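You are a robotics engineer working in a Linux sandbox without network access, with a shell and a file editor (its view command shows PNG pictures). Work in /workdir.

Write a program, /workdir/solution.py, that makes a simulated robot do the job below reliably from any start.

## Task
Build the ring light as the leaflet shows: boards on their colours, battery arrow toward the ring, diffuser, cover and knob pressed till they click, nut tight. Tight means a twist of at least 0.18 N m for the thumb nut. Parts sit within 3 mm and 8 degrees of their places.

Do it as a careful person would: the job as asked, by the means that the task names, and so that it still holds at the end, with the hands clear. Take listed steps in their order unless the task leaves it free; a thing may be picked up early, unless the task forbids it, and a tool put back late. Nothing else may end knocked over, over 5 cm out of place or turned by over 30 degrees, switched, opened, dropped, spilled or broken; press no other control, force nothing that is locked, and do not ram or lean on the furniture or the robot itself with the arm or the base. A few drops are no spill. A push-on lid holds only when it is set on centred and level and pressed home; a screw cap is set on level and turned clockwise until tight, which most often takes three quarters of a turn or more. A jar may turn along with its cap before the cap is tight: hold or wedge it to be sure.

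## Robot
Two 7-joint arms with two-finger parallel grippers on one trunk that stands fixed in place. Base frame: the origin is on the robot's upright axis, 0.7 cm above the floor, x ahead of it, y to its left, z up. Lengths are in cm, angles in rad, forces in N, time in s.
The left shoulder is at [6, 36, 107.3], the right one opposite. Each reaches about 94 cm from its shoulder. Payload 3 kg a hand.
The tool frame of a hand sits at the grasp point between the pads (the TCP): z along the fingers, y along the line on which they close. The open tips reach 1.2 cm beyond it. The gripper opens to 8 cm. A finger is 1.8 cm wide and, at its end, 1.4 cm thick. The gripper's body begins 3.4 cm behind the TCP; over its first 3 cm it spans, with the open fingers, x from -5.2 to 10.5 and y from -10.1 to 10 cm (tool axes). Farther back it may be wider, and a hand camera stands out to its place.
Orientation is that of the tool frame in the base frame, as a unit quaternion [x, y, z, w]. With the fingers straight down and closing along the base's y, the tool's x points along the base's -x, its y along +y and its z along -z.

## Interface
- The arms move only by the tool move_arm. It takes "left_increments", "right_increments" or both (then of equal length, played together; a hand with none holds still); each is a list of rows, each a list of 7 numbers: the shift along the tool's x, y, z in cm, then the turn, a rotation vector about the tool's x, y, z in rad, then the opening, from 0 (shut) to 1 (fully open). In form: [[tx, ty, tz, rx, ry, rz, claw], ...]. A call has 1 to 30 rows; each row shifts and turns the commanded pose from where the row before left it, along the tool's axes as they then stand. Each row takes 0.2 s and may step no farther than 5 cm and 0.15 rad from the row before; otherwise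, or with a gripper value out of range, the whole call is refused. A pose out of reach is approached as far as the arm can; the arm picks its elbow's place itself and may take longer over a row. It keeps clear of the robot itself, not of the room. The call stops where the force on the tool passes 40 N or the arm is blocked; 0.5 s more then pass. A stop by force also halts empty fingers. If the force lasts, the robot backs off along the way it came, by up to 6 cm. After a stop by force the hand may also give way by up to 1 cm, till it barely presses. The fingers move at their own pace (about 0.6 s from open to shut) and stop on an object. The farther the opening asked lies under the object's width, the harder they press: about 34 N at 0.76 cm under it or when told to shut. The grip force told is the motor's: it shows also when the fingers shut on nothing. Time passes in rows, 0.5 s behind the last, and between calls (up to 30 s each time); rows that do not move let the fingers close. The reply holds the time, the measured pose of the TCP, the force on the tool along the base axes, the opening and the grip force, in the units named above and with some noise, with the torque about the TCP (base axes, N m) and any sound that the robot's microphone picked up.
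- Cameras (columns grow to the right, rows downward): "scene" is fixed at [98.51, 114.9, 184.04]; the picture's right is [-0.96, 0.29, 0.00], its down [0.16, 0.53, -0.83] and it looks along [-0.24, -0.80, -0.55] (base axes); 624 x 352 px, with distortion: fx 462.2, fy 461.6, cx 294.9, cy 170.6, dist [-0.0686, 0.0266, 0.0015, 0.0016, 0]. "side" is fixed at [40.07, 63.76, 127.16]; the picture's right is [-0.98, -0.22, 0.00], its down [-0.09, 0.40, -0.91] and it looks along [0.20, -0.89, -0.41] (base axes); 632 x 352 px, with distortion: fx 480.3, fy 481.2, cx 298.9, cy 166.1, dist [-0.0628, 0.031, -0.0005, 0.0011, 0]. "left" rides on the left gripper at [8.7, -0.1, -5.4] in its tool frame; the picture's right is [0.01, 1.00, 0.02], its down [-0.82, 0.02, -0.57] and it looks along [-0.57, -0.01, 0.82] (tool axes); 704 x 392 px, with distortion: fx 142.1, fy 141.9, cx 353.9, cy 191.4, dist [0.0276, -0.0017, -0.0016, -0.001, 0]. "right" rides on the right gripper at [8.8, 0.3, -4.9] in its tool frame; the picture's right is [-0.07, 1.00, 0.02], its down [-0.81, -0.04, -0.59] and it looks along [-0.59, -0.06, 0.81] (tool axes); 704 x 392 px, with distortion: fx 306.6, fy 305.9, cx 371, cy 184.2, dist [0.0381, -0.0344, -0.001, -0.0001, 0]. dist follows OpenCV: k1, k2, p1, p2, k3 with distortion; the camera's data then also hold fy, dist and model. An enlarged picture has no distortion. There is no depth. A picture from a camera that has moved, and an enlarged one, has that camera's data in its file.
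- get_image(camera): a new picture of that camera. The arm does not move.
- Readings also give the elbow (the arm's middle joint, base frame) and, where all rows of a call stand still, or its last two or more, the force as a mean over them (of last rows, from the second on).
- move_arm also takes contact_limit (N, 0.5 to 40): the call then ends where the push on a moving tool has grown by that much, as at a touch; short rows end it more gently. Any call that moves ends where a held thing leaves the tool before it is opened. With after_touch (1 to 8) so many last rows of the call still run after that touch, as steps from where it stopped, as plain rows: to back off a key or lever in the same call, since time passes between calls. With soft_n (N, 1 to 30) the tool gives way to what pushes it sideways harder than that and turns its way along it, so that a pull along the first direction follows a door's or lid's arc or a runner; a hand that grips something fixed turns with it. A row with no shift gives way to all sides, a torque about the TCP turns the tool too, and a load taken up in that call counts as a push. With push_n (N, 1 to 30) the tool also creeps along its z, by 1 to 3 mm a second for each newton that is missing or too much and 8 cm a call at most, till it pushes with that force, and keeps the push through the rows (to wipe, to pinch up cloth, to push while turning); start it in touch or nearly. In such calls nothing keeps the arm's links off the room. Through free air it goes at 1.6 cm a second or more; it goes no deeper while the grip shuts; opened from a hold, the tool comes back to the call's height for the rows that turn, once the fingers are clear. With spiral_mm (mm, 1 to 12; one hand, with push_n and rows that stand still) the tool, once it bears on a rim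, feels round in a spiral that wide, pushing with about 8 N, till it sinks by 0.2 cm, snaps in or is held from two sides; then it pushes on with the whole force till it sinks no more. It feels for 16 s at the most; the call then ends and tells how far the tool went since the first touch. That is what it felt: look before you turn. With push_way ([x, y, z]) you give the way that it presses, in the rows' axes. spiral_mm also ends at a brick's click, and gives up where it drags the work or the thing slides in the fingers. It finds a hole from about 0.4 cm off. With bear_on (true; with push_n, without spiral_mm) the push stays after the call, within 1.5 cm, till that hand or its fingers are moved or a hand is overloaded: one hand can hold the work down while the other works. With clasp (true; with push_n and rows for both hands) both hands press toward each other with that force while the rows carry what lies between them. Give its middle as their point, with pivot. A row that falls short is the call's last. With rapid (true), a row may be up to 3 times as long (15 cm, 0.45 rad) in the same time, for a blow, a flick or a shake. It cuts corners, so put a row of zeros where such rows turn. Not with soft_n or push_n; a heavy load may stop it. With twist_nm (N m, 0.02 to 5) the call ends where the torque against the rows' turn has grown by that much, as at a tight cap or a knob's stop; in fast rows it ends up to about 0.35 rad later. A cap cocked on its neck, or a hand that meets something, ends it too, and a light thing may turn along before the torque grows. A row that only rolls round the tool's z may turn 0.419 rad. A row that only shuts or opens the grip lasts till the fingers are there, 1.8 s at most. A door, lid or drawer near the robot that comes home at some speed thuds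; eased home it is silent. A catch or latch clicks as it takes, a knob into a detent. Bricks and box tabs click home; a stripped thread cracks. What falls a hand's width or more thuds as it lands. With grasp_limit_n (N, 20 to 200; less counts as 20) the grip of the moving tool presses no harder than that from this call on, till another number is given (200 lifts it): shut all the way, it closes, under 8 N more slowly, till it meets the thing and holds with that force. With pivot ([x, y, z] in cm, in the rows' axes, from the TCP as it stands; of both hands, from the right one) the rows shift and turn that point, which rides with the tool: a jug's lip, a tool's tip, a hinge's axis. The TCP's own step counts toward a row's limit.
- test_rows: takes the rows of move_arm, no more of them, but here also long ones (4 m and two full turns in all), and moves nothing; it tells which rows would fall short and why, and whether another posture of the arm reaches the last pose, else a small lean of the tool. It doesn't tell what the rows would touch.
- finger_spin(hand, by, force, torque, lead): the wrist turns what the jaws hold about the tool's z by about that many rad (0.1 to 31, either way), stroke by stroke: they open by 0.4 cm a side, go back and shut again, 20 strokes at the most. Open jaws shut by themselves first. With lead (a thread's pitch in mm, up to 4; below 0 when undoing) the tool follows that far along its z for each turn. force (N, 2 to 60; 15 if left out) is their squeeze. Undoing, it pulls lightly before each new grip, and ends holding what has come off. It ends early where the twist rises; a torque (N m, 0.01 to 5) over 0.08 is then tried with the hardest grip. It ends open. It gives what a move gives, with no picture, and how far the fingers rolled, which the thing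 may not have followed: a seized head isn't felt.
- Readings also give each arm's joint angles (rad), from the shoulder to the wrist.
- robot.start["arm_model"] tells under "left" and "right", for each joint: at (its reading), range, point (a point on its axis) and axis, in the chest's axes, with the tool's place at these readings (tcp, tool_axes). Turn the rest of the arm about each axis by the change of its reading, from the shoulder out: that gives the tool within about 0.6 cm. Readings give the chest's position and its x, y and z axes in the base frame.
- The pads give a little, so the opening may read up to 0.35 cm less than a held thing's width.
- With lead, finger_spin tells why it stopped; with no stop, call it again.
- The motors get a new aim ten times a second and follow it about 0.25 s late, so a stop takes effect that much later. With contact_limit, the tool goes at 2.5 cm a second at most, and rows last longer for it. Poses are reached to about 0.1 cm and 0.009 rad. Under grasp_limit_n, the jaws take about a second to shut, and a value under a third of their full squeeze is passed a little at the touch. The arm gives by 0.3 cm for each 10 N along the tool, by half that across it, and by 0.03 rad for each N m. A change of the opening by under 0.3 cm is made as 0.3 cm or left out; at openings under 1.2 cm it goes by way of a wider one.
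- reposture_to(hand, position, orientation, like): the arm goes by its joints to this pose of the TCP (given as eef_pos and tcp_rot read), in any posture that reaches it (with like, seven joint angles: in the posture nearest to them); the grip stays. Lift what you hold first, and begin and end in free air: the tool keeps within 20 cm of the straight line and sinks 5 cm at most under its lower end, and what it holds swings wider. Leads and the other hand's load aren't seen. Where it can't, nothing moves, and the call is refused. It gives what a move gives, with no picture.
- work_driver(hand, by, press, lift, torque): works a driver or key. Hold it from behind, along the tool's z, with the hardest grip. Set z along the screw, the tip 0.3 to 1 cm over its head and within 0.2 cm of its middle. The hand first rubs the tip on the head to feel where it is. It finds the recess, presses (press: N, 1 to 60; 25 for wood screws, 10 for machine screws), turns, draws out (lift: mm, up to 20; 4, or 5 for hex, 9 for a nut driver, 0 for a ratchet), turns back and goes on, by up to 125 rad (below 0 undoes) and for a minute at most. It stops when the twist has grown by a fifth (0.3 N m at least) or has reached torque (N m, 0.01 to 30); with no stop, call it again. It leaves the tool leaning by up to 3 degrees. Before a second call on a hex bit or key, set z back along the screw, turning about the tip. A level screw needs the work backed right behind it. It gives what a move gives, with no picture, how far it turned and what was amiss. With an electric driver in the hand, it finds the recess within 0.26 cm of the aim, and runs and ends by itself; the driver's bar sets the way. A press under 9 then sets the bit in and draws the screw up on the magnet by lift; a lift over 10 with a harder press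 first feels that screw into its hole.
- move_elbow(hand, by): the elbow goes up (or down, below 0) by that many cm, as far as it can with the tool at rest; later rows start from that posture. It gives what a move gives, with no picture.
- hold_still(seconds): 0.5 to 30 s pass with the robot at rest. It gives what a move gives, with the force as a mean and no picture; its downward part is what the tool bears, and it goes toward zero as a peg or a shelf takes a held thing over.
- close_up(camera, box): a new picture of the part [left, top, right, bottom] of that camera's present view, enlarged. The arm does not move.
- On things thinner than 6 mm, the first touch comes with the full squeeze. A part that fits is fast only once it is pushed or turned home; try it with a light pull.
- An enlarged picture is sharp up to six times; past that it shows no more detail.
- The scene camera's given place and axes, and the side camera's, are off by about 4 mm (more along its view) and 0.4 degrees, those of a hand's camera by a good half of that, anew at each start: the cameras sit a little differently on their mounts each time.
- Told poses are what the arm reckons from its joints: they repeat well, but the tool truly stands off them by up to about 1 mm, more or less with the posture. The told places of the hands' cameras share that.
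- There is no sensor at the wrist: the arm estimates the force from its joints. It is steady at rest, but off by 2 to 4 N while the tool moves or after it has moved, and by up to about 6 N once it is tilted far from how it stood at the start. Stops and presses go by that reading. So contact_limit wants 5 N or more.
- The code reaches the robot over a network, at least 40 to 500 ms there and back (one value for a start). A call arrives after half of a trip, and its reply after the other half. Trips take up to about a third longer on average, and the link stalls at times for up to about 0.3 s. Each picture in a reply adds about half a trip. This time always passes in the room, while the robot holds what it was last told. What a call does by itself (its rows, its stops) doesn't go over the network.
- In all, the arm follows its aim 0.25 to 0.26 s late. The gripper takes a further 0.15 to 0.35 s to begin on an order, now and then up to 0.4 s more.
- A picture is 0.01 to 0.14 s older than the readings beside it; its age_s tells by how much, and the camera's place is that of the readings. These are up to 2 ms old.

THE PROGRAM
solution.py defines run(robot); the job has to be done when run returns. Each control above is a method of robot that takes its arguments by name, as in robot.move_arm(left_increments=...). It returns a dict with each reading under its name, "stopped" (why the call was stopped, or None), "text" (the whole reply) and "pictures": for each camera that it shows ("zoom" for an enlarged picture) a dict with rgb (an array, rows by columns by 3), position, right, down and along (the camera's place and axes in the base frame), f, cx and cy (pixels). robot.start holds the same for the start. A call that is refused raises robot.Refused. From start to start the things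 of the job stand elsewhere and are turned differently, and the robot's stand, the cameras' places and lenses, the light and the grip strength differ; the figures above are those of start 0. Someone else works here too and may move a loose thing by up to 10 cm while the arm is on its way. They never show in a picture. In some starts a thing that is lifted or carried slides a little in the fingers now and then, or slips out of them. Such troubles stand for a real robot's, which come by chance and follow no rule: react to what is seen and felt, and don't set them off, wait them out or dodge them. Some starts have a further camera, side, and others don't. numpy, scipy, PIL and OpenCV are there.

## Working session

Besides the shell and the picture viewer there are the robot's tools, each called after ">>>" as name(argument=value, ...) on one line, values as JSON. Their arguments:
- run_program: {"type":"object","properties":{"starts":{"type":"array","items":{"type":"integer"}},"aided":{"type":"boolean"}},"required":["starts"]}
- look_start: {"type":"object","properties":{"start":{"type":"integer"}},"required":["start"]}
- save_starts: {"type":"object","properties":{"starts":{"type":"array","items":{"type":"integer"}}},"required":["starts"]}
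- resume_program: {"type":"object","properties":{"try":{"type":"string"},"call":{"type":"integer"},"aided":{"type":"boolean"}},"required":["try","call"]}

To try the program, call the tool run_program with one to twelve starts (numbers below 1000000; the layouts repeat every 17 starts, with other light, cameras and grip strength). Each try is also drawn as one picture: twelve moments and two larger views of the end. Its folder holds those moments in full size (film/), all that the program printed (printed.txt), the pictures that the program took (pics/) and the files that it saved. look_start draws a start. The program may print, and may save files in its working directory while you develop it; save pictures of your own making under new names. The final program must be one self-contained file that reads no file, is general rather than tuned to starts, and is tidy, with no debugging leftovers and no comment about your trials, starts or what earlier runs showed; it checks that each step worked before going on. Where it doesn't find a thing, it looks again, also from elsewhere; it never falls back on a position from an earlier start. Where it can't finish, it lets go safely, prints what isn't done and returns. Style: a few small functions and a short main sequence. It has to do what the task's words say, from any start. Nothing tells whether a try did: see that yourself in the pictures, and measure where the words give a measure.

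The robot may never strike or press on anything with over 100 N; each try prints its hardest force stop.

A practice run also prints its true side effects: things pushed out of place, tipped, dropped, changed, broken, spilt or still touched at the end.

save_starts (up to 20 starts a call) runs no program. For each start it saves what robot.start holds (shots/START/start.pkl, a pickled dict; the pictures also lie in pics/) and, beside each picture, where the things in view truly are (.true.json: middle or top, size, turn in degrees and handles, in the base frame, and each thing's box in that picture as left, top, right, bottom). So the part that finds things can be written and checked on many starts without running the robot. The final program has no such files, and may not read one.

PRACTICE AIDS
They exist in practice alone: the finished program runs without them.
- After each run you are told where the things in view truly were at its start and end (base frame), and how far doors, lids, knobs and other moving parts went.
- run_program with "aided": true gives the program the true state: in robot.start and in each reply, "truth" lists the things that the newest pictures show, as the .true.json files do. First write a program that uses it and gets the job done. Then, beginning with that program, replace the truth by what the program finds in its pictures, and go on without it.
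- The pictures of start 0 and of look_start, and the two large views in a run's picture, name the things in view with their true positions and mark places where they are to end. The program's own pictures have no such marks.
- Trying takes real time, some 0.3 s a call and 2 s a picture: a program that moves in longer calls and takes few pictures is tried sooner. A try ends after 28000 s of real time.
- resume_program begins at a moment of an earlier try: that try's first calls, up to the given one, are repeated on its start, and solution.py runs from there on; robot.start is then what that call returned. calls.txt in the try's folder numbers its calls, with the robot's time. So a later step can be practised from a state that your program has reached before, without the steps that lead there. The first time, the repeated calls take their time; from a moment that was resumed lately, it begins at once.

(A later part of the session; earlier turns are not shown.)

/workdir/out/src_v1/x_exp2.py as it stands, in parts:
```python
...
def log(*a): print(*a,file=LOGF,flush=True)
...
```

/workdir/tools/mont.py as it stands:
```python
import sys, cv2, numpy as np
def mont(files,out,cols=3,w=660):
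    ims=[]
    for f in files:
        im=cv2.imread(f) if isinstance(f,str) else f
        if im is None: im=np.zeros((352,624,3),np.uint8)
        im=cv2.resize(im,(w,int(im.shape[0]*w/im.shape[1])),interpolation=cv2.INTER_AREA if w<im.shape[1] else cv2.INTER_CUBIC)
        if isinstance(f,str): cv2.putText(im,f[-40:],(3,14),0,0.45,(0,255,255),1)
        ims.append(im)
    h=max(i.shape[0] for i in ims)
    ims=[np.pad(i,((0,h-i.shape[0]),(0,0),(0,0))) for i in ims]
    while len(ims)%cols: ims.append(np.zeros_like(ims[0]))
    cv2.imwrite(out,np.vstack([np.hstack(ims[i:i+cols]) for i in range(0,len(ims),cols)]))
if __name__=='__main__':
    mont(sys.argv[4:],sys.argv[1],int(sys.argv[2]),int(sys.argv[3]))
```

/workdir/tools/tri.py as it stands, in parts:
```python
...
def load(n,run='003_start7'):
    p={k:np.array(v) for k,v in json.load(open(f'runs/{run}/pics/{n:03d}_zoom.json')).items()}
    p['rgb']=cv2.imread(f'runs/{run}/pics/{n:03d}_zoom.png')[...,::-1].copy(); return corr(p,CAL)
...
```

```bash
cd /workdir && cat src/b_view.py
```

```text
# ---------------------------------------------------------------- measuring by edges

Fit = namedtuple("Fit", "pose quality matches")
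Match = namedtuple("Match", "view points normals targets weights")


class View:
    """An undistorted picture with its camera's pose, and the solids that stand in its way."""

    def __init__(self, picture, mount, blockers=()):
        self.pose = camera_pose(picture) @ mount
        self.focal = picture["f"]
        self.centre = np.array([picture["cx"], picture["cy"]]) - 0.5
        self.blockers = list(blockers)
        self.rgb = cv2.GaussianBlur(np.float32(picture["rgb"]), (0, 0), 1.1)
        self.size = np.array(self.rgb.shape[1::-1])
        light = np.sqrt(cv2.blur(self.rgb.mean(2), (7, 7)) + 10)[..., None]
        gx, gy = (cv2.Sobel(self.rgb, -1, *order) / 8 / light for order in ((1, 0), (0, 1)))
        self.tensor = np.dstack([(gx * gx).sum(2), (gx * gy).sum(2), (gy * gy).sum(2)])
        self.edges = [edge_strength(self.tensor, np.cos(a), np.sin(a))
                      for a in np.float32(np.arange(12) * np.pi / 12)]

    def project(self, points):
        local = apply(inv(self.pose), points)
        return self.centre + self.focal * local[..., :2] / np.maximum(local[..., 2:], 0.1)

    def shown(self, shape, pose):
        """The numbers of the shape's edge points that are in sight."""
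        points = apply(pose, shape.points)
        pixels = self.project(points)
        seen = ((pixels > 3) & (pixels < self.size - 4)).all(-1)
        for solid, place in self.blockers + [(shape, pose)]:
            back = inv(place)
            seen[seen] = ~solid.hides(apply(back, points[seen]), apply(back, self.pose[:3, 3]))
        return np.flatnonzero(seen)

    def outline(self, shape, poses, chosen):
        """Pixels and unit normals of the chosen edge points, at each of the poses."""
        axes, origin = np.swapaxes(poses[:, :3, :3], 1, 2), poses[:, None, :3, 3]
        pixels = self.project(shape.points[chosen] @ axes + origin)
        along = self.project(shape.ahead[chosen] @ axes + origin) - pixels
        return pixels, along[..., ::-1] * [1, -1] / (norm(along, axis=-1, keepdims=True) + 1e-9)

    def cover(self, shape, poses, chosen, reach):
        """How well the chosen points find edges within reach pixels, at each of the poses."""
        spread = np.ones((2 * int(reach / 2) + 1,) * 2)
        maps = np.array([cv2.blur(cv2.dilate(m, spread), spread.shape) for m in self.edges])
        pixels, normals = self.outline(shape, poses, chosen)
        u, v = np.moveaxis(np.clip(np.round(pixels).astype(int), 0, self.size - 1), -1, 0)
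        kind = np.round(np.arctan2(normals[..., 1], normals[..., 0]) * 12 / np.pi).astype(int)
        return maps[kind % 12, v, u] @ np.sqrt(shape.trust[chosen])

    def nearest_edges(self, pixels, normals, reach):
        """Distance, merit and strength of the best edge along each normal."""
        offsets, rows = np.arange(-14, 15), np.arange(len(pixels))
        tensor = sample(self.tensor, pixels[:, None] + offsets[:, None] * normals[:, None])
        profile = edge_strength(tensor, normals[:, :1], normals[:, 1:])
        before, here, after = profile[:, :-2], profile[:, 1:-1], profile[:, 2:]
        bend = np.maximum(2 * here - before - after, 1e-6)
        shifts = offsets[1:-1] + np.clip((after - before) / (2 * bend), -0.5, 0.5)
        merit = here * (here > before) * (here >= after) * np.exp(-(shifts.T / reach).T ** 2 / 2)
        return [values[rows, merit.argmax(1)] for values in (shifts, merit, here)]


def camera_pose(picture):
    pose = np.eye(4)
    axes = np.column_stack([picture[name] for name in ("right", "down", "along")])
    pose[:3, :3], pose[:3, 3] = Rotation.from_matrix(axes).as_matrix(), picture["position"]
    return pose


def sample(image, pixels):
    return cv2.remap(image, np.float32(pixels), None, cv2.INTER_LINEAR)


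def edge_strength(tensor, nx, ny):
    """How clearly (0 to 1) an edge runs across the direction nx, ny."""
    xx, xy, yy = np.moveaxis(tensor, -1, 0)
    across = np.maximum(nx * nx * xx + 2 * nx * ny * xy + ny * ny * yy, 0)
    contrast = np.maximum(np.sqrt(across) - np.sqrt(abs(xx + yy - across)) - 0.08, 0)
    return contrast / (contrast + 0.5)


def in_sight(views, shape, pose):
    sights = [(view, view.shown(shape, pose)) for view in views]
    return [(view, chosen) for view, chosen in sights if len(chosen) > 10]


def search(views, shape, placed, span):
    """The step within span at which the shape's edges best cover those of the pictures."""
    random, free = np.random.default_rng(0), np.count_nonzero(span)
    best, travel = np.zeros((1, 6)), np.inf
    while free and travel > 4:
        steps = np.resize(best, (100 * free ** 2, 6))
        steps = np.vstack([best, steps + span * random.uniform(-1, 1, steps.shape)])
        scores, travel = np.zeros(len(steps)), 0
        for view, chosen in in_sight(views, shape, placed(best[0])):
            chosen = random.permutation(chosen)[:160]
            pixels = view.outline(shape, placed(best[0] + np.eye(7, 6) * span), chosen)[0]
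            travel = norm(pixels - pixels[-1], axis=2).mean(1).max()
            scores += view.cover(shape, placed(steps), chosen, travel * free / 14)
        best, span = steps[np.argsort(-scores)[:4 * free]], span * (0.2 + 0.07 * free)
    return best[0]


def fit(views, shape, pose, axes, span, slack=0.0):
    """Fits the shape's edges to the pictures.

    It may shift along and turn about the axes by span and, in the last fine steps, by slack.
    """
    def placed(steps):
        return axes @ motion(steps) @ inv(axes) @ pose

    step = search(views, shape, placed, np.array(span, float))
    prior = np.diag(1 / (np.maximum(span, slack) + 1e-6) ** 2)
    sights = in_sight(views, shape, placed(step))
    for width in (2.5, 2, 1.5, 1.2, 1, 1, 1):
        poses = placed(step + 1e-4 * np.eye(7, 6))
        stiffness, pull, matches, found, sought = prior, -prior @ step, [], 0, 1e-6
        for view, chosen in sights:
            points, trust = shape.points[chosen], shape.trust[chosen]
            pixels, normals = view.outline(shape, poses, chosen)
            slopes = ((pixels[:-1] - pixels[-1]) * normals[-1]).sum(2) / 1e-4
            pixels, normals = pixels[-1], normals[-1]
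            depth = norm(apply(poses[-1], points) - view.pose[:3, 3], axis=1)
            blur = np.hypot(0.9, 0.022 * view.focal / depth)
            shift, merit, strength = view.nearest_edges(pixels, normals, width * blur)
            weights = trust * merit * strength / blur ** 2
            stiffness, pull = stiffness + slopes * weights @ slopes.T, pull + slopes * weights @ shift
            found, sought = found + trust @ np.minimum(merit / 0.4, 1), sought + trust.sum()
            matches.append(Match(view, points, normals, pixels + shift[:, None] * normals, weights))
        step = step + np.linalg.solve(stiffness, pull)
    return Fit(placed(step), found / sought, matches)


def adjust(matches, pose):
    """The level pose and size of a thing, and the change of the camera's mount, that make
    the matches of several views agree."""
    def result(x):
        return sized(pose @ frame(*x[:4]), 1 + x[4]), motion(x[5:] * np.repeat([0.3, 0.005], 3))

    def misses(x):
        place, mount = result(x)
        parts = [3 * x[5:]]
        for view, points, normals, targets, weights in matches:
            pixels = view.project(apply(view.pose @ inv(view.pose @ mount) @ place, points))
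            parts.append(((pixels - targets) * normals).sum(1) * np.sqrt(weights))
        return np.concatenate(parts)

    return result(least_squares(misses, np.zeros(11)).x)


# ---------------------------------------------------------------- finding by colour

CORNER, EXTENT, CELL = np.array([35.0, -85.0]), np.array([80.0, 125.0]), 0.25
CHART = CORNER + CELL * np.dstack(np.indices((EXTENT / CELL).astype(int)))


def overhead(view, height):
    """The picture laid flat at a height: redness, blueness and brightness as logarithms.

    Places outside the picture, and in its lower part where the fingers are, are masked.
    """
    pixels = view.project(np.insert(CHART, 2, height, axis=2))
    limit = np.minimum(view.size - 2, view.centre + view.focal * np.array([9, 0.28]))
    unseen = ((pixels < 1) | (pixels > limit)).any(2)
    red, green, blue = np.moveaxis(np.log(sample(view.rgb, pixels) + 4), 2, 0)
    return np.ma.array([red - green, blue - green, np.maximum(red, green)], mask=[unseen] * 3)


def likeness(views, height, colour, tint):
    """How much (0 to 1) each place shows the colour, given the mat's tint."""
    maps = []
    for view in views:
        shades = overhead(view, height)
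        mat = (np.hypot(shades[0] - tint[0], shades[1] - tint[1]) < 0.09).filled(False)
        ground = np.median(shades.data[:, mat], 1) if mat.sum() > 200 else tint
        red, blue, light = shades - ground[:, None, None]
        lit = np.clip((light + 1.1) / 0.4, 0, 1)
        maps.append(np.clip({MAT: (0.12 - np.hypot(red, blue)) / 0.05 * lit,
                             BLACK: (-light - 0.4) / 0.5,
                             GREY: np.minimum((red + blue - 0.07) / 0.12,
                                              (0.17 - abs(red - 0.12)) / 0.07).clip(0, 1) * lit,
                             YELLOW: (-blue - 0.15) / 0.3,
                             BLUE: (blue - red - 0.2) / 0.3,
                             PINK: np.minimum((red - 0.25) / 0.15, blue / 0.15)}[colour], 0, 1))
    return np.float32(np.ma.mean(np.ma.array(maps), 0).filled(0))


def work_level(views):
    """The height at which the pictures, laid flat, agree best."""
    def agreement(height):
        details = []
        for shades in (overhead(view, height) for view in views):
            inner = cv2.erode(np.uint8(~shades.mask[2]), np.ones((17, 17)))
            fine, coarse = (cv2.GaussianBlur(shades.data[2], (0, 0), s) for s in (1, 3))
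            details.append(inner * np.tanh(8 * (fine - coarse)))
        return sum((a * b).sum() for a, b in itertools.combinations(details, 2))

    return max(views[0].pose[2, 3] - np.arange(28, 56, 0.7), key=agreement)


def candidates(chart, shape, scale, turns, count):
    """(score, x, y, yaw) of the places where a chart of likeness best shows the shape."""
    reach = int((shape.radius * scale + 1.5) / CELL)
    offsets = (np.dstack(np.indices((2 * reach + 1,) * 2)) - reach) * CELL / scale
    scores = []
    for turn in turns:
        inside = np.float32(shape.read(shape.colours, turned(offsets, -turn)) == shape.colour)
        around = cv2.dilate(inside, cv2.getStructuringElement(cv2.MORPH_ELLIPSE, (11, 11))) - inside
        scores.append(cv2.filter2D(chart, -1, inside / inside.sum() - around / around.sum()))
    best, turn = np.max(scores, 0), np.argmax(scores, 0)
    peaks = np.argwhere((best == ndimage.maximum_filter(best, 13)) & (best > 0.12))
    found = [(best[i, j], *CHART[i, j], turns[turn[i, j]]) for i, j in peaks]
    return sorted(found, reverse=True)[:count]
```

```bash
cd /workdir && cat src/c_arm.py src/d_parts.py; cat tools/base.py
```

```text
# ---------------------------------------------------------------- the arm

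OPEN = 8.0


def hand(x, y, z, yaw, pitch=0.0):
    """A tool pose with the fingers down, leaning by pitch degrees toward the camera's side."""
    return frame(x, y, z, yaw) @ motion([0, 0, 0, 0, np.radians(180 + pitch), 0])


def fingers(tool, width):
    """Both fingers as solids with their poses."""
    return [(FINGER, tool @ [[0, 0, 1, -1], [side, 0, 0, side * width / 2], [0, 1, 0, 0],
                             [0, 0, 0, 1]]) for side in (1, -1)]


class Arm:
    """One arm. It keeps the last reading, and the pose and opening that it was last told."""

    def __init__(self, robot, side):
        self.robot, self.side, self.reading = robot, side, robot.start
        self.shoulder = np.add(robot.start["chest position"],
                               robot.start["arm_model"][side]["point"][1])
        self.lens = robot.start["pictures"][side]
        self.camera = inv(self.pose) @ camera_pose(self.lens)
        self.aim, self.opening, self.clicks = self.pose, OPEN, 0

    def read(self, name):
        return self.reading[f"{self.side}_{name}"]

    @property
    def pose(self):
        return motion([*self.read("eef_pos"), *Rotation.from_quat(self.read("tcp_rot")).as_rotvec()])

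    @property
    def width(self):
        return self.read("gripper_width")

    def call(self, control, **options):
        self.reading = getattr(self.robot, control)(**options)
        self.clicks += "click" in self.reading["text"]
        return self.reading

    def bearing(self, pose):
        x, y, _ = pose[:3, 3] - self.shoulder
        return np.degrees(np.arctan2(y, x))

    def twist(self, pose):
        """How many degrees the wrist stands from the middle of its range at this pose."""
        return wrap(np.degrees(np.arctan2(-pose[0, 1], pose[1, 1])) - self.bearing(pose) - 45)

    def stretch(self, pose):
        """How far the wrist is from the shoulder at this pose."""
        x, y, z = apply(inv(pose), self.shoulder)
        return np.hypot(np.hypot(x, y) - 8.8, z + 20.7)

    def line(self, start, goal, stride):
        """Poses from start to goal, turning the way that the wrist allows."""
        ends = []
        for pose in (start, goal):
            level = [*pose[:3, 3], self.twist(pose) + self.bearing(pose) + 45]
            ends.append(np.r_[level, step_of(inv(hand(*level)) @ pose)])
        way = ends[1] - ends[0]
        turn = np.radians(abs(way[3])) + norm(way[7:])
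        count = int(max(norm(way[:3]) / stride, turn / 0.14)) + 1
        return [hand(*at[:4]) @ motion(at[4:]) for at in np.linspace(*ends, count + 1)[1:]]

    def move(self, *goals, stride=4.0, **options):
        """Goes through the goals in straight lines; tells why it stopped early, if it did."""
        poses = [self.aim]
        for goal in goals:
            poses += self.line(poses[-1], goal, stride)
        rows = [[*step_of(inv(a) @ b).tolist(), self.opening / OPEN]
                for a, b in zip(poses, poses[1:])]
        for first in range(0, len(rows), 30):
            options[f"{self.side}_increments"] = rows[first:first + 30]
            stopped = self.call("move_arm", **options)["stopped"]
            if stopped:
                break
        astray = stopped or "push_n" in options or norm((poses[-1] - self.pose)[:3, 3]) > 0.5
        self.aim = self.pose if astray else poses[-1]
        return stopped

    def shift(self, way, **options):
        return self.move(frame(*way) @ self.aim, **options)

    def settle(self, goal):
        """Goes to a goal nearby and takes out what the joints' friction leaves of the way."""
        self.move(goal, stride=1.5)
        for _ in range(5):
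            miss = (goal - self.pose)[:3, 3]
            if norm(miss[:2]) < 0.03:
                break
            self.shift(0.7 * miss)

    def grip(self, opening):
        self.opening = float(np.clip(opening, 0, OPEN))
        self.move(self.aim)

    def picture(self, points):
        """A close-up of the region that holds the points, as far as the camera sees it."""
        local = apply(inv(self.pose @ self.camera), points)
        rays = local[:, :2] / np.maximum(local[:, 2:], 0.5)
        lens, size = self.lens, np.array(self.lens["rgb"].shape[1::-1])
        pixels = np.clip(rays, [-1.1, -0.65], [1.1, 0.95]) * lens["f"] + [lens["cx"], lens["cy"]]
        low = np.clip(pixels.min(0), 0, size - 40)
        box = [int(edge) for edge in (*low, *np.clip(pixels.max(0), low + 30, size))]
        return self.robot.close_up(camera=self.side, box=box)["pictures"]["zoom"]


# ---------------------------------------------------------------- the parts and how to hold them

class Part:
    """One thing of the kit.

    grips: (turn of the hand, offset along its closing line, width) for each way to hold it;
    tips: heights over its foot at which the fingertips may end; period: the turn after which
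    it looks the same; entry: how far above its seat it first meets the housing.
    """

    def __init__(self, name, shape, grips=(), tips=(), period=360, entry=0.0):
        self.name, self.shape, self.grips, self.tips = name, shape, grips, tips
        self.period, self.entry = period, entry
        self.pose = self.seat = None

    @property
    def round(self):
        return self.period < 90


def kit():
    """The loose parts, in the order of the leaflet."""
    def across(x_width, y_width):
        return [(a, 0, w) for a, w in zip(range(0, 360, 90), [y_width, x_width] * 2) if w]

    def around(width, offset=0):
        return [(a, side, width) for a in range(0, 360, 15) for side in {offset, -offset}]

    boards = [Part(f"{name} board", BOARDS[colour], across(1.4, 1.8), (0.55, 1.05), entry=0.9)
              for name, colour in (("yellow", YELLOW), ("blue", BLUE)) for _ in range(2)]
    return boards + [Part("diffuser", DIFFUSER, around(4.2, POCKET), (0.5,), 15, 1.7),
                     Part("battery", BATTERY, across(0, 3.6), (1.1,), entry=1.0),
                     Part("cover", COVER, across(7.2, 4.8), (0.7, 1.3, 1.75), 180, 2.1),
                     Part("cradle", CRADLE, across(2.8, 0), (0.18,), 180, 1.85),
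                     Part("nut", NUT, around(2.6), (0.6,), 15, 1.05),
                     Part("knob", KNOB, around(2.2), (0.45,), 15, 1.05)]


def box_points(low, high):
    axes = [np.linspace(a, b, int((b - a) / 0.6) + 2) for a, b in zip(low, high)]
    points = np.array(list(itertools.product(*axes)))
    return points[((points == low) | (points == high)).sum(1) > 0]


BODY = np.vstack([box_points([-2.6, -10.5, -4.5], [2.6, 10.5, -3.25]),
                  box_points([-3.6, -10.6, -9], [3.6, 10.6, -4.5])[::3],
                  box_points([-5.5, -2.1, -7.5], [10.9, 2.1, -3.25])[::2]])
PAD = np.vstack([box_points([-0.98, 0, -0.6], [0.98, 1.45, 1.26]),
                 box_points([-1.1, 1, -3.4], [1.1, 2.75, -2])])


def hand_points(tool, opening):
    pad = PAD + [0, opening / 2, 0]
    return apply(tool, np.vstack([BODY, pad, pad * [1, -1, 1]]))


def clear(points, solids):
    """Whether no point lies in or under any of the solids."""
    for shape, pose in solids:
        local = apply(inv(pose), points)
        local = local[local[:, 2] < shape.top]
        heights = shape.read(shape.heights, local[:, :2])
        if ((heights > 0) & (local[:, 2] < heights)).any():
            return False
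    return True


Grasp = namedtuple("Grasp", "cost tool width opening")


def grasps(part, scale):
    """Ways to hold the part; tool is the hand's pose in the part's frame."""
    for (turn, offset, width), tip, pitch, room in itertools.product(
            part.grips, part.tips, (0, 12, 22, 32, 42), (1.2, 0.5)):
        lean = np.radians(pitch)
        height = tip * scale + 1.2 * np.cos(lean) + 0.9 * np.sin(lean)
        tool = frame(yaw=turn) @ hand(0.5 * np.sin(lean), offset * scale, height, 0, pitch)
        opening = min(width * scale + room, OPEN)
        cost = pitch / 15 + 2 * (tip - part.tips[0]) + 1 / (opening - width * scale)
        if opening > width * scale + 0.1:
            yield Grasp(cost, tool, width * scale, opening)

import sys,pickle,time,glob; sys.path.insert(0,'/workdir/tools')
exec(''.join(open(f).read() for f in sorted(glob.glob('/workdir/src/[a-h]_*.py'))))
from mont import mont
from truths import things
np.set_printoptions(precision=3,suppress=True,linewidth=170)
def draw(view,shape,pose,txt=''):
    im=np.clip(255*(view.rgb[...,::-1]/255)**.7,0,255).astype(np.uint8).copy()
    P=apply(pose,shape.points)[view.shown(shape,pose)]
    for u in view.project(P): cv2.circle(im,tuple(int(round(x*8)) for x in u),9,(0,0,255),-1,cv2.LINE_AA,3)
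    cv2.putText(im,txt,(3,40),0,.7,(255,0,255),2); return im
def truth_pose(t,s):
    p=frame(*t['centre'][:2],t['foot_top_z'][0],t['yaw'])
    if 'housing' in t['name']: p=p@frame(-6.3*s)
    if 'light board' in t['name']: p=p@frame(0,.95*s,0,90)
    if 'leaflet' in t['name']: return p@frame(yaw=90)@frame(-9.25)
    return sized(p,s)
SH={'ring light leaflet':LEAFLET,'ring light housing':HOUSING,'yellow light board':BOARDS[YELLOW],'blue light board':BOARDS[BLUE],'battery pack':BATTERY,'phone cradle':CRADLE,'battery cover':COVER,'diffuser ring':DIFFUSER,'thumb nut':NUT,'dimmer knob':KNOB}
def fing(rd): return fingers(motion([*rd['right_eef_pos'],*Rotation.from_quat(rd['right_tcp_rot']).as_rotvec()]),rd['right_gripper_width'])
```

```bash
cd /workdir && cat src/x_exp2.py; cat src/x_shim.py; cat tools/t2.py tools/truths.py tools/mont.py
```

```text
import pickle,time
np.set_printoptions(precision=2,suppress=True,linewidth=170)
LOGF=open('log.txt','w')
def log(*a): print(*a,file=LOGF,flush=True)
REC=[]
def extra(r): return ' | '.join(l.split('; the commanded')[0] for l in r['text'].split('\n') if not l.startswith(('left_','right_','time','chest','right joints','left joints')))
def draw(view,shape,pose,txt=''):
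    im=np.clip(255*(view.rgb[...,::-1]/255)**.7,0,255).astype(np.uint8).copy()
    P=apply(pose,shape.points); P=P[view.shows(P,[(shape,pose)])]
    for u in view.project(P): cv2.circle(im,tuple(int(round(x*8)) for x in u),9,(0,0,255),-1,cv2.LINE_AA,3)
    cv2.putText(im,txt,(3,20),0,.7,(255,0,255),2); return im
_fit=fit
def fit(view,shape,pose,axes,span,slack=0.0,tag=''):
    f=_fit(view,shape,pose,axes,span,slack); n=len(REC)
    d=step_of(inv(axes)@f.pose@inv(pose)@axes)
    log('  fit',n,tag,'q%.2f seen%.2f'%(f.quality,f.seen),'mm',(d[:3]*10).round(1),'deg',np.degrees(d[3:]).round(1))
    REC.append(1); cv2.imwrite('f%03d.jpg'%n,draw(view,shape,f.pose,'%d %s %.2f'%(n,tag,f.quality)))
    return f
NAMES={'yellow board':'yellow light board','blue board':'blue light board','battery':'battery pack','cradle':'phone cradle','cover':'battery cover','diffuser':'diffuser ring','nut':'thumb nut','knob':'dimmer knob'}
def truth_pose(t,s):
    p=frame(*t['centre'][:2],t['foot_top_z'][0],t['yaw'])
    if 'housing' in t['name']: p=p@frame(-6.3*s)
    if 'light board' in t['name']: p=p@frame(0,.95*s,0,90)
    return sized(p,s)
LEAFLET=Shape(*[(rect(1,40.5,x+.5),(x+1)*1.39,GREY,[]) for x in range(18)])

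class Bench:
    def __init__(self,robot):
        self.arm=Arm(robot,'right'); self.mount=np.eye(4); self.parts=kit(); self.housing=Part('housing',HOUSING); self.leaflet=Part('leaflet',LEAFLET)
        self.held=self.grip=None; self.robot=robot
    def solids(self,*but):
        if self.held: self.held.pose=self.arm.pose@self.grip
        return [(p.shape,p.pose) for p in [self.housing,self.leaflet]+self.parts if p not in but and p.pose is not None]
    def look(self,part,centre=None,radius=None):
        blockers=self.solids(part)+fingers(self.arm.pose,self.arm.width)
        if centre is None:
            lo,hi=part.shape.low-1.2,part.shape.high+1.2
            pts=apply(part.pose,list(itertools.product(*zip([*lo,0],[*hi,part.shape.top]))))
        else: pts=centre+np.c_[arc(radius),np.zeros(120)]
        return View(self.arm.picture(pts),self.mount,blockers)
    def lookout(self,point,dist,yaw,pitch,off=8):
        tool=hand(0,0,0,yaw,pitch); cam=tool@self.arm.camera
        return frame(*(point-apply(cam,[0,-dist*np.sin(np.radians(off)),dist*np.cos(np.radians(off))])))@tool
    def travel(self,goal):
        a=self.arm; top=self.level+9
        def up(p): return raised(p,max(0,top-p[2,3]))
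        def inn(p):
            w=(p[:3,3]-a.shoulder)[:2]; return frame(*w*min(0,70/norm(w)-1))@p
        pts=[up(a.aim)]
        if abs(a.twist(goal)-a.twist(a.aim))>25 or norm((goal-a.aim)[:2,3])>8: pts+=[inn(up(a.aim)),inn(up(goal))]
        st=a.move(*pts,up(goal),goal)
        if st or norm((a.pose-goal)[:3,3])>.5: log('TRAVEL',st,(a.pose-goal)[:3,3],extra(a.reading)); raise Trouble('travel')
    def strain(self,tool):
        a=self.arm; st,tw=a.stretch(tool),abs(a.twist(tool))
        return np.inf if st>70.8 or tw>152 else max(0,st-67)/2+(tw/150)**2
    def plan(self,part,goals):
        solids=self.solids(part); opts=[]
        for g in grasps(part,self.scale):
            t=rigid(part.pose)@g.tool; c=g.cost+self.strain(t)
            if c==np.inf: continue
            for goal in goals:
                for turn in range(0,360,part.period):
                    gl=goal@frame(yaw=turn); t2=rigid(gl)@g.tool
                    opts.append((c+self.strain(t2)+abs(self.arm.twist(t)+self.arm.bearing(t)-self.arm.twist(t2)-self.arm.bearing(t2))*part.shape.radius**2/1e4,g,gl,t,t2))
        opts.sort(key=lambda o:o[0]); ok={}
        for c,g,gl,t,t2 in opts:
            if c==np.inf: break
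            if id(g) not in ok: ok[id(g)]=clear(hand_points(t,g.opening),solids)
            if ok[id(g)] and clear(hand_points(t2,g.width+.5),solids): return c,g,gl
    def truth(self,part):
        self.robot.get_image(camera='scene'); r=self.robot.get_image(camera='right')
        T=r['truth']; H=[t for t in T if 'housing' in t['name']]
        for t in T:
            if t['name']==NAMES[part.name] and H:
                rel=inv(rigid(truth_pose(H[0],self.scale)@part.seat))@rigid(truth_pose(t,self.scale))
                if norm(rel[:3,3])<4: log('  TRUTH',part.name,rel[:3,3],'%.1f'%yaw_of(rel),{k:v for k,v in t.items() if k not in('name','size','box','centre','yaw')},'H',H[0]['centre'],H[0]['yaw'])

def need(f):
    if f.quality<.45: raise Trouble('lost')
def flat(p): return frame(*p[:3,3],yaw_of(p))
def pick(b,part,g):
    a=b.arm; a.opening=g.opening
    b.travel(raised(rigid(part.pose)@g.tool,7.5))
    yaw=0 if part.round else 1
    v1=b.look(part); f1=fit(v1,part.shape,part.pose,flat(part.pose),[.8,.8,0,0,0,.1*yaw],tag='hover'); part.pose=f1.pose; need(f1)
    tool=rigid(part.pose)@g.tool; over=max(part.pose[2,3]+(part.shape.top if part.shape is not CRADLE else .8)*b.scale+.35-hand_points(tool,0)[:,2].min(),0)
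    a.move(raised(tool,over),stride=2)
    v2=b.look(part); f2=fit(v2,part.shape,part.pose,flat(part.pose),[.3,.3,0,0,0,.03*yaw],[0,0,.1,0,0,0],tag='over'); need(f2)
    part.pose=adjust([v1,v2],[f1,f2],part.pose,[1,1,.3,10*yaw])[0]; log('  joint',(part.pose-f1.pose)[:3,3]*10)
    a.settle(raised(rigid(part.pose)@g.tool,over))
    st=a.shift([0,0,-over],stride=.5,contact_limit=8); log('  down',st,a.read('ft_force'))
    if st: raise Trouble('down')
    a.grip(0); log('  width',a.width,'exp %.2f'%g.width,a.read('grip_force'),a.read('ft_force'))
    if abs(a.width-g.width)>.3: a.grip(g.opening); raise Trouble('width')
    f=fit(b.look(part),part.shape,part.pose,flat(part.pose),[.25,.25,0,0,0,.03*yaw],tag='shut'); part.pose=f.pose
    b.held,b.grip=part,inv(a.pose)@part.pose
def put(b,part,seat):
    a=b.arm; H=b.housing; yaw=0 if part.round else 1
    rel=inv(H.pose)@seat
    b.travel(raised(seat@inv(b.grip),part.entry+3.5)); log('  width',a.width)
    v=b.look(part); f=fit(v,part.shape,part.pose,a.pose,[.3,0,.3,0,.1,0],[.3,.05,.3,.02,.1,.02],tag='inhand')
    v1=b.look(H,seat[:3,3],9); f1=fit(v1,HOUSING,H.pose,flat(seat),[.4,.4,0,0,0,.02],[0,0,.1,0,0,0],tag='housing')
    a.move(raised(seat@inv(b.grip),part.entry*b.scale+.4),stride=2)
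    v2=b.look(H,seat[:3,3],7); f2=fit(v2,HOUSING,f1.pose,flat(seat),[.2,.2,0,0,0,.01],[0,0,.1,0,0,0],tag='housing2')
    new=adjust([v1,v2],[f1,f2],f1.pose,[1,1,.3,10])[0]; log('  seat moved',(new@rel-seat)[:3,3]*10)
    H.pose=new; seat=H.pose@rel
    goal=seat@inv(b.grip); over=part.entry*b.scale+.25
    a.settle(raised(goal,over)); log('  settled',(a.pose-raised(goal,over))[:3,3]*10,a.read('ft_force'))
    st=a.shift([0,0,-over-.3],stride=.2,contact_limit=6); log('  down',(a.pose-goal)[:3,3]*10,a.read('ft_force'),extra(a.reading))
    if (a.pose-goal)[2,3]>.15 and part.shape is not NUT:
        st=a.move(a.aim,push_n=12,spiral_mm=3,push_way=(-a.pose[2,:3]).tolist()); log('  spiral',(a.pose-goal)[:3,3]*10,a.read('ft_force'),extra(a.reading))
    if part.shape in (DIFFUSER,COVER,KNOB):
        st=a.move(*[a.aim]*8,push_n=28,push_way=(-a.pose[2,:3]).tolist()); log('  push',(a.pose-goal)[:3,3]*10,a.read('ft_force'),extra(a.reading))
    if part.shape is NUT:
        for i in range(4):
            a.call('finger_spin',hand='right',by=12,lead=1.0,torque=.25); log('  spin',(a.pose-goal)[:3,3]*10,a.read('ft_force'),a.read('moment'),a.width,extra(a.reading)); b.truth(part)
            if a.reading['stopped'] or 'twist' in extra(a.reading): break
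        a.aim=a.pose
    else:
        v=b.look(part); fit(v,part.shape,part.pose,a.pose,[.3,0,.3,0,.1,0],[.3,.05,.3,.02,.1,.02],tag='seated')
    b.held=None; part.pose=seat
    a.grip(part.width+.6); a.shift([0,0,7.5],stride=2)
    f=fit(b.look(part),part.shape,part.pose,flat(part.pose),[.4,.4,0,0,0,.05*yaw],[0,0,.2,.03,.03,0],tag='check')
    b.truth(part)

def run(robot):
    Arm(robot,'left').move(hand(38,38,110,0))
    b=Bench(robot); a=b.arm
    T={}
    a.move(hand(62,-26,108,10,0))
    for c in ('scene','right'):
        for t in robot.get_image(camera=c)['truth']+robot.start['truth']: T[t['name'],tuple(t['centre'])]=t
    T=list(T.values())
    H=[t for t in T if 'housing' in t['name']][0]; s=b.scale=(H['size'][0]+H['size'][1])/55
    b.housing.pose=truth_pose(H,s); b.level=H['foot_top_z'][0]
    for t in T:
        if 'leaflet' in t['name']: b.leaflet.pose=truth_pose(t,1)@frame(yaw=90)@frame(-9.3)
    for p in b.parts:
        t=[t for t in T if t['name']==NAMES[p.name]][0]; T.remove(t); p.pose=truth_pose(t,s)
    C=b.housing.pose[:3,3]+[0,0,1]; views=[]
    for yaw,pitch,d,side in ((0,0,26,14),(0,0,26,-14),(-80,12,27,0),(90,12,27,8),(180,42,29,0)):
        a.move(b.lookout(apply(frame(*C,yaw),[0,side,0]),d,yaw,pitch)); views.append(b.look(b.housing))
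    fits=[fit(v,HOUSING,b.housing.pose,flat(b.housing.pose),[1,1,0,0,0,.04],[1,1,1,.02,.02,.04],'cal') for v in views]
    p0=b.housing.pose
    b.housing.pose,b.mount=adjust(views,fits,p0,[5,5,5,20,.3,.25,.25,.35,.005,.005,.005]); b.scale=norm(b.housing.pose[:3,0]); b.level=b.housing.pose[2,3]
    log('cal',(b.housing.pose-p0)[:3,3],b.scale,s,step_of(b.mount))
    for p in b.parts: p.pose=sized(frame(*p.pose[:2,3],b.level,yaw_of(p.pose)),b.scale)
    seats={BOARDS[YELLOW]:[frame(yaw=t)@frame(POCKET,0,FLOOR) for t in (90,270)],BOARDS[BLUE]:[frame(yaw=t)@frame(POCKET,0,FLOOR) for t in (180,0)],
      DIFFUSER:[frame(z=FLOOR)],BATTERY:[frame(TRAY,0,FLOOR)],COVER:[frame(TRAY,0,FLOOR)],CRADLE:[frame(z=HUB)],NUT:[frame(z=HUB+.8)],KNOB:[frame(SHAFT,0,HUB)]}
    b.parts[:2]=sorted(b.parts[:2],key=lambda p:p.pose[0,3]); b.parts[2:4]=sorted(b.parts[2:4],key=lambda p:p.pose[0,3])
    spot=b.parts[4].pose[:3,3]+[-4,-2,0]
    for p in b.parts[4:]:
      p.seat=seats[p.shape].pop(0); t0=time.time()
      for attempt in range(3):
       try:
        pl=b.plan(p,[b.housing.pose@p.seat])
        if pl is None:
            pl=b.plan(p,[sized(frame(*spot,yaw_of(p.pose)),b.scale)])
            if pl is None: log('NO PLAN',p.name); break
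            log('stage',p.name,'cost %.1f pitch %.0f w %.2f open %.2f'%(pl[0],180-tilt_of(pl[1].tool),pl[1].width,pl[1].opening))
            pick(b,p,pl[1]); b.travel(raised(pl[2]@inv(b.grip),.5)); a.shift([0,0,-1],stride=.2,contact_limit=6); b.solids(); b.held=None; p.pose=pl[2]; a.grip(pl[1].opening); a.shift([0,0,6],stride=1.5)
            pl=b.plan(p,[b.housing.pose@p.seat])
            if pl is None: log('NO PLAN2',p.name); break
        log(p.name,'t=%.0f'%a.reading['time'],'cost %.1f pitch %.0f w %.2f open %.2f plan %.1fs'%(pl[0],180-tilt_of(pl[1].tool),pl[1].width,pl[1].opening,time.time()-t0))
        p.width=pl[1].width
        pick(b,p,pl[1]); put(b,p,pl[2]); break
       except Trouble as e:
        log('TROUBLE',e); b.held=None; a.move(raised(a.aim,10)); a.move(hand(62,a.aim[1,3],104,10,0))
        t=[t for t in robot.get_image(camera='right')['truth'] if t['name']==NAMES[p.name]][0]; log(t); p.pose=truth_pose(t,b.scale)
        if t['tilt']>8: break
    b.travel(hand(55,-36,105,0))
np.set_printoptions(precision=2,suppress=True,linewidth=170)
def extra(r): return ' | '.join(l.split('; the commanded')[0] for l in r['text'].split('\n') if not l.startswith(('left_','right_','time','chest','right joints','left joints')))
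def shim(robot):
    r=robot.hold_still(seconds=.5); r['pictures']=robot.get_image(camera='right')['pictures']
    r['arm_model']={'right':{'point':[0,[6,-36,0]]},'left':{'point':[0,[6,36,0]]}}; r['pictures']['left']=robot.get_image(camera='left')['pictures']['left']; robot.start=r
def tr(robot,*names):
    return [(t['centre'],t['yaw'],t['tilt'],t['foot_top_z']) for t in robot.get_image(camera='right')['truth'] if any(n in t['name'] for n in names)]
_call=Arm.call
def call(self,c,**o):
    r=_call(self,c,**o)
    if 'heard' in r['text']: print('     SOUND',c,[k for k in o if 'incr' not in k],extra(r))
    return r
Arm.call=call
from base import *
CAL=pickle.load(open('out/cal.pkl','rb'))
rng=np.random.default_rng(0)
for mode in (0,1):
  R={}
  for st_ in list(CAL)[:10-5*mode]:
    LOG,tags,st=pickle.load(open(f'runs/005_start{st_}/log.pkl','rb'))
    x=CAL[st_]; s=x[10]
    for (p,rd),t in zip(LOG,tags):
        if t[0]!='part' or t[1]['name'] not in SH: continue
        t=t[1]; sh=SH[t['name']]; tp=truth_pose(t,s); tp[2,3]=x[8]; t0=time.time()
        v=View(p,motion(x[:6]),fing(rd))
        rnd=sh in (NUT,KNOB,DIFFUSER)
        span=np.array([1.2,1.2,mode*.8,mode*.3,mode*.3,0 if rnd else .25])
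        g=tp@motion(span*rng.uniform(-.8,.8,6))
        f=fit([v],sh,g,levelled(g),span)
        e=step_of(rigid(inv(tp)@f.pose)); d=f.pose[:3,3]-tp[:3,3]
        R.setdefault(t['name'],[]).append([st_,d[0],d[1],tilt_of(f.pose) if mode else np.degrees(e[5]),f.quality,time.time()-t0])
  for k,v in R.items():
    v=np.array(v); print(k,len(v),'max',abs(v[:,1:4]).max(0),'q',np.sort(v[:,4])[[0,1,len(v)//2,-1]].round(2),'t',v[:,5].mean().round(2))
import json,glob
def things(st):
    T={}
    for f in glob.glob(f'/workdir/shots/{st}/pics/*.true.json'):
        t=json.load(open(f))
        for x in t['things']:
            if 'size' in x: T[(x['name'],tuple(x['centre']))]=x
    return list(T.values())
if __name__=='__main__':
  for st in (0,17,34,51,1003,3,20,37):
    T=things(st); o=[]
    for n in ('housing','yellow','blue','pack','cover','knob','leaflet'):
        for x in T:
            if n in x['name']: o.append('%s %.0f,%.0f/%d'%(n[:3],*x['centre'][:2],x['yaw'])+(' s%.2f z%.1f'%(x['size'][1]/21.2,x['foot_top_z'][0]) if n=='housing' else str(x['size']) if n=='leaflet' else ''))
    print(st,' '.join(o))
import sys, cv2, numpy as np
def mont(files,out,cols=3,w=660):
    ims=[]
    for f in files:
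        im=cv2.imread(f) if isinstance(f,str) else f
        if im is None: im=np.zeros((352,624,3),np.uint8)
        im=cv2.resize(im,(w,int(im.shape[0]*w/im.shape[1])),interpolation=cv2.INTER_AREA if w<im.shape[1] else cv2.INTER_CUBIC)
        if isinstance(f,str): cv2.putText(im,f[-40:],(3,14),0,0.45,(0,255,255),1)
        ims.append(im)
    h=max(i.shape[0] for i in ims)
    ims=[np.pad(i,((0,h-i.shape[0]),(0,0),(0,0))) for i in ims]
    while len(ims)%cols: ims.append(np.zeros_like(ims[0]))
    cv2.imwrite(out,np.vstack([np.hstack(ims[i:i+cols]) for i in range(0,len(ims),cols)]))
if __name__=='__main__':
    mont(sys.argv[4:],sys.argv[1],int(sys.argv[2]),int(sys.argv[3]))
```

View /workdir/start0/pics/000_scene.png

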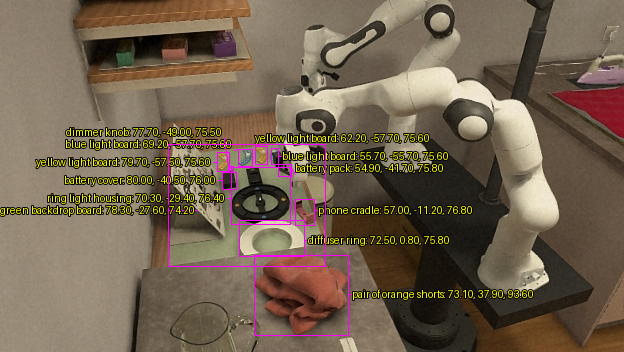

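```bash
cd /workdir && ls runs runs/005_start0 runs/005_start0/pics shots shots/0 | head -150
```

```text
runs:
002_start7
003_start7
004_start7
005_start0
005_start1
005_start10
005_start2
005_start3
005_start4
005_start5
005_start6
005_start8
005_start9
007_start3
007_start7
008_start3
008_start7
009_start0
010_start17
010_start3
011_start17
011_start20
011_start34
012_start34
013_start34
014_start34
015_start34
016_start34
017_start34

runs/005_start0:
calls.txt
film
film.png
log.pkl
pics
printed.txt
solution.py

runs/005_start0/pics:
000_left.json
000_left.png
000_right.json
000_right.png
000_scene.json
000_scene.png
000_side.json
000_side.png
005_zoom.json
005_zoom.png
006_zoom.json
006_zoom.png
007_zoom.json
007_zoom.png
008_zoom.json
008_zoom.png
009_zoom.json
009_zoom.png
010_zoom.json
010_zoom.png
011_zoom.json
011_zoom.png
012_zoom.json
012_zoom.png
013_zoom.json
013_zoom.png
017_zoom.json
017_zoom.png
018_zoom.json
018_zoom.png
019_zoom.json
019_zoom.png
022_zoom.json
022_zoom.png
024_zoom.json
024_zoom.png
025_zoom.json
025_zoom.png
026_zoom.json
026_zoom.png
030_zoom.json
030_zoom.png
034_zoom.json
034_zoom.png
037_zoom.json
037_zoom.png
041_zoom.json
041_zoom.png
045_zoom.json
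045_zoom.png
049_zoom.json
049_zoom.png

shots:
0
1
10
1003
11
12
13
14
15
16
17
2
20
3
34
37
4
5
51
6
7
8
9

shots/0:
pics
start.pkl
```

```bash
cd /workdir && cat runs/005_start0/solution.py | head -80; cat > tools/t4.py <<'E'
from base import *
ims=[]
for st_ in (0,5,9):
    LOG,tags,st=pickle.load(open(f'runs/005_start{st_}/log.pkl','rb'))
    print([t[0] if t[0]!='part' else t[1]['name'][:8] for t in tags])
    for (p,rd),t in zip(LOG,tags):
        if t[0]=='wide': ims.append(p['rgb'][...,::-1].copy()); print(t,p['rgb'].shape,p['f'],p['cx'],p['cy'],p['position'],rd['right_eef_pos'])
mont(ims,'out/m.png',4,480)
E
python3 tools/t4.py
```

```text
import numpy as np, pickle, cv2, json
from scipy.spatial.transform import Rotation as Rot

LOG=[]
def down(yaw_deg, pitch_deg=0.0):
    """fingers down; yaw 0: tool x = -base x. pitch>0 : tilts about tool y"""
    return Rot.from_euler('z', yaw_deg, degrees=True) * Rot.from_quat([0,1,0,0]) * Rot.from_euler('y', pitch_deg, degrees=True)

class Bot:
    def __init__(s, robot):
        s.r = robot; s.last = robot.start
    def pose(s, h):
        return np.array(s.last[h+'_eef_pos'],float), Rot.from_quat(s.last[h+'_tcp_rot'])
    def rows(s, h, p1, R1, claw, step=4.0, turn=0.14):
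        p0,R0 = s.pose(h)
        p1=np.array(p1,float)
        rv=(R0.inv()*R1).as_rotvec()
        n=int(max(1,np.ceil(np.linalg.norm(p1-p0)/step),np.ceil(np.linalg.norm(rv)/turn)))
        rows=[];R=R0
        for i in range(n):
            rows.append([*R.inv().apply((p1-p0)/n),*(rv/n),claw]); R=R*Rot.from_rotvec(rv/n)
        return [[float(x) for x in r] for r in rows]
    def go(s,h,p1,R1,claw=1.0,step=4.0,turn=0.14,**kw):
        rows=s.rows(h,p1,R1,claw,step,turn)
        for i in range(0,len(rows),30):
            s.last=s.r.move_arm(**{h+'_increments':rows[i:i+30]},**kw)
            if s.last['stopped']: break
        return s.last

def proj(pic,P):
    P=np.atleast_2d(P)-pic['position']
    x=P@pic['right']/(P@pic['along']); y=P@pic['down']/(P@pic['along'])
    if 'dist' in pic:
        k1,k2,p1,p2,k3=pic['dist']; r2=x*x+y*y; g=1+k1*r2+k2*r2*r2+k3*r2**3
        x,y=x*g+2*p1*x*y+p2*(r2+2*x*x), y*g+p1*(r2+2*y*y)+2*p2*x*y
    return np.c_[pic['cx']+pic['f']*x,pic['cy']+pic.get('fy',pic['f'])*y]

def cam_in_tool(st,h):
    p=np.array(st[h+'_eef_pos']);R=Rot.from_quat(st[h+'_tcp_rot']);c=st['pictures'][h]
    return dict(c, position=R.inv().apply(c['position']-p), right=R.inv().apply(c['right']), down=R.inv().apply(c['down']), along=R.inv().apply(c['along']))
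def cam_now(b,h):
    c=cam_in_tool(b.r.start,h);p,R=b.pose(h)
    return dict(c, position=p+R.apply(c['position']), right=R.apply(c['right']), down=R.apply(c['down']), along=R.apply(c['along']))
def zoom(b,h,P,rad):
    c=cam_now(b,h);P=np.array(P,float)
    uv=proj(c,P)[0]; d=(P-c['position'])@c['along']; hh=c['f']*rad/d
    box=[uv[0]-hh*1.796,uv[1]-hh,uv[0]+hh*1.796,uv[1]+hh]
    box=np.clip(box,0,[704,392,704,392])
    r=b.r.close_up(camera=h,box=[int(round(x)) for x in box])
    LOG.append((dict(r['pictures']['zoom']),{k:v for k,v in b.last.items() if k!='pictures'}))
    return r['pictures']['zoom']
def aim(b,h,P,dist,yaw,pitch,claw=1.0,off=12):
    """camera at dist from P; P is 'off' degrees above the picture's centre"""
    c=cam_in_tool(b.r.start,h);R=down(yaw,pitch)
    o=np.radians(off)
    ray=R.apply(c['along']*np.cos(o)-c['down']*np.sin(o))
    p=np.array(P)-ray*dist-R.apply(c['position'])
    r=b.go(h,p,R,claw)
    b.last=b.r.hold_still(seconds=0.5)
    if r['stopped'] or np.linalg.norm(b.pose(h)[0]-p)>.4: print('aim',p.round(1),b.pose(h)[0],r['stopped'])

def run(robot):
    b=Bot(robot)
    T={t['name']:t for t in robot.start['truth']}
    H=T['ring light housing']; a=np.radians(H['yaw']); u=np.array([np.cos(a),np.sin(a),0]); v=np.array([-u[1],u[0],0])
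    C=np.array(H['centre'])-u*(H['size'][0]-H['size'][1])/2; C[2]=H['foot_top_z'][0]+1
    h='right'; tags=[]
    b.go('left',[38,38,110],down(0))
    c=cam_in_tool(robot.start,h)
    AZ=(-14,12,35)
    for az in AZ:
        p=np.array([6+58*np.cos(np.radians(az)),-36+58*np.sin(np.radians(az)),108])
        r=b.go(h,p,down(az,15)); b.last=robot.hold_still(seconds=.5)
        if r['stopped'] or np.linalg.norm(b.pose(h)[0]-p)>.4: print('station',az,r['stopped'],b.pose(h)[0]-p)
        box=np.clip([c['cx']-c['f']*1.0,c['cy']-c['f']*.62,c['cx']+c['f']*1.0,c['cy']+c['f']*.48],0,[704,392,704,392])
        LOG.append((dict(robot.close_up(camera=h,box=[int(x) for x in box])['pictures']['zoom']),{k:v for k,v in b.last.items() if k!='pictures'})); tags.append(('wide',az))
        zoom(b,h,C+u*6,13); tags.append(('cal',az))
        for t in robot.start['truth']:
            if 'size' not in t or t is H or t['name'] in('green backdrop board','ring light leaflet'): continue
            ta=np.degrees(np.arctan2(t['centre'][1]+36,t['centre'][0]-6))
['wide', 'cal', 'yellow l', 'blue lig', 'yellow l', 'blue lig', 'battery ', 'battery ', 'dimmer k', 'wide', 'cal', 'thumb nu', 'wide', 'cal', 'phone cr', 'diffuser', 'cal', 'cal', 'cal', 'cal', 'cal', 'leaflet']
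('wide', -14) (390, 704, 3) 347.7 352.4 216.6 [ 55.33 -48.   115.08] [62.24, -50.06, 107.98]
('wide', 12) (390, 704, 3) 347.7 352.4 216.6 [ 55.67 -25.03 115.1 ] [62.77, -23.9, 108.02]
('wide', 35) (390, 704, 3) 347.7 352.4 216.6 [ 47.46  -6.73 115.19] [53.48, -2.82, 108.07]
['wide', 'cal', 'yellow l', 'blue lig', 'yellow l', 'blue lig', 'battery ', 'battery ', 'dimmer k', 'wide', 'cal', 'thumb nu', 'wide', 'cal', 'phone cr', 'diffuser', 'cal', 'cal', 'cal', 'cal', 'cal', 'leaflet']
('wide', -14) (390, 704, 3) 361.7 352.7 220.4 [ 55.42 -48.62 115.54] [62.28, -50.02, 108.04]
('wide', 12) (390, 704, 3) 361.7 352.7 220.4 [ 56.03 -25.72 115.53] [62.83, -24.0, 108.03]
('wide', 35) (390, 704, 3) 361.7 352.7 220.4 [ 47.9   -7.01 115.49] [53.44, -2.71, 108.02]
['wide', 'cal', 'yellow l', 'blue lig', 'yellow l', 'blue lig', 'wide', 'cal', 'battery ', 'battery ', 'thumb nu', 'dimmer k', 'wide', 'cal', 'phone cr', 'diffuser', 'cal', 'cal', 'cal', 'cal', 'cal', 'leaflet']
('wide', -14) (390, 704, 3) 361.0 351.7 220.3 [ 55.32 -48.68 115.29] [62.23, -49.99, 108.0]
('wide', 12) (390, 704, 3) 361.0 351.7 220.3 [ 56.03 -25.75 115.26] [62.81, -23.94, 108.0]
('wide', 35) (390, 704, 3) 361.0 351.7 220.3 [ 47.94  -7.06 115.25] [53.49, -2.78, 107.98]
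```

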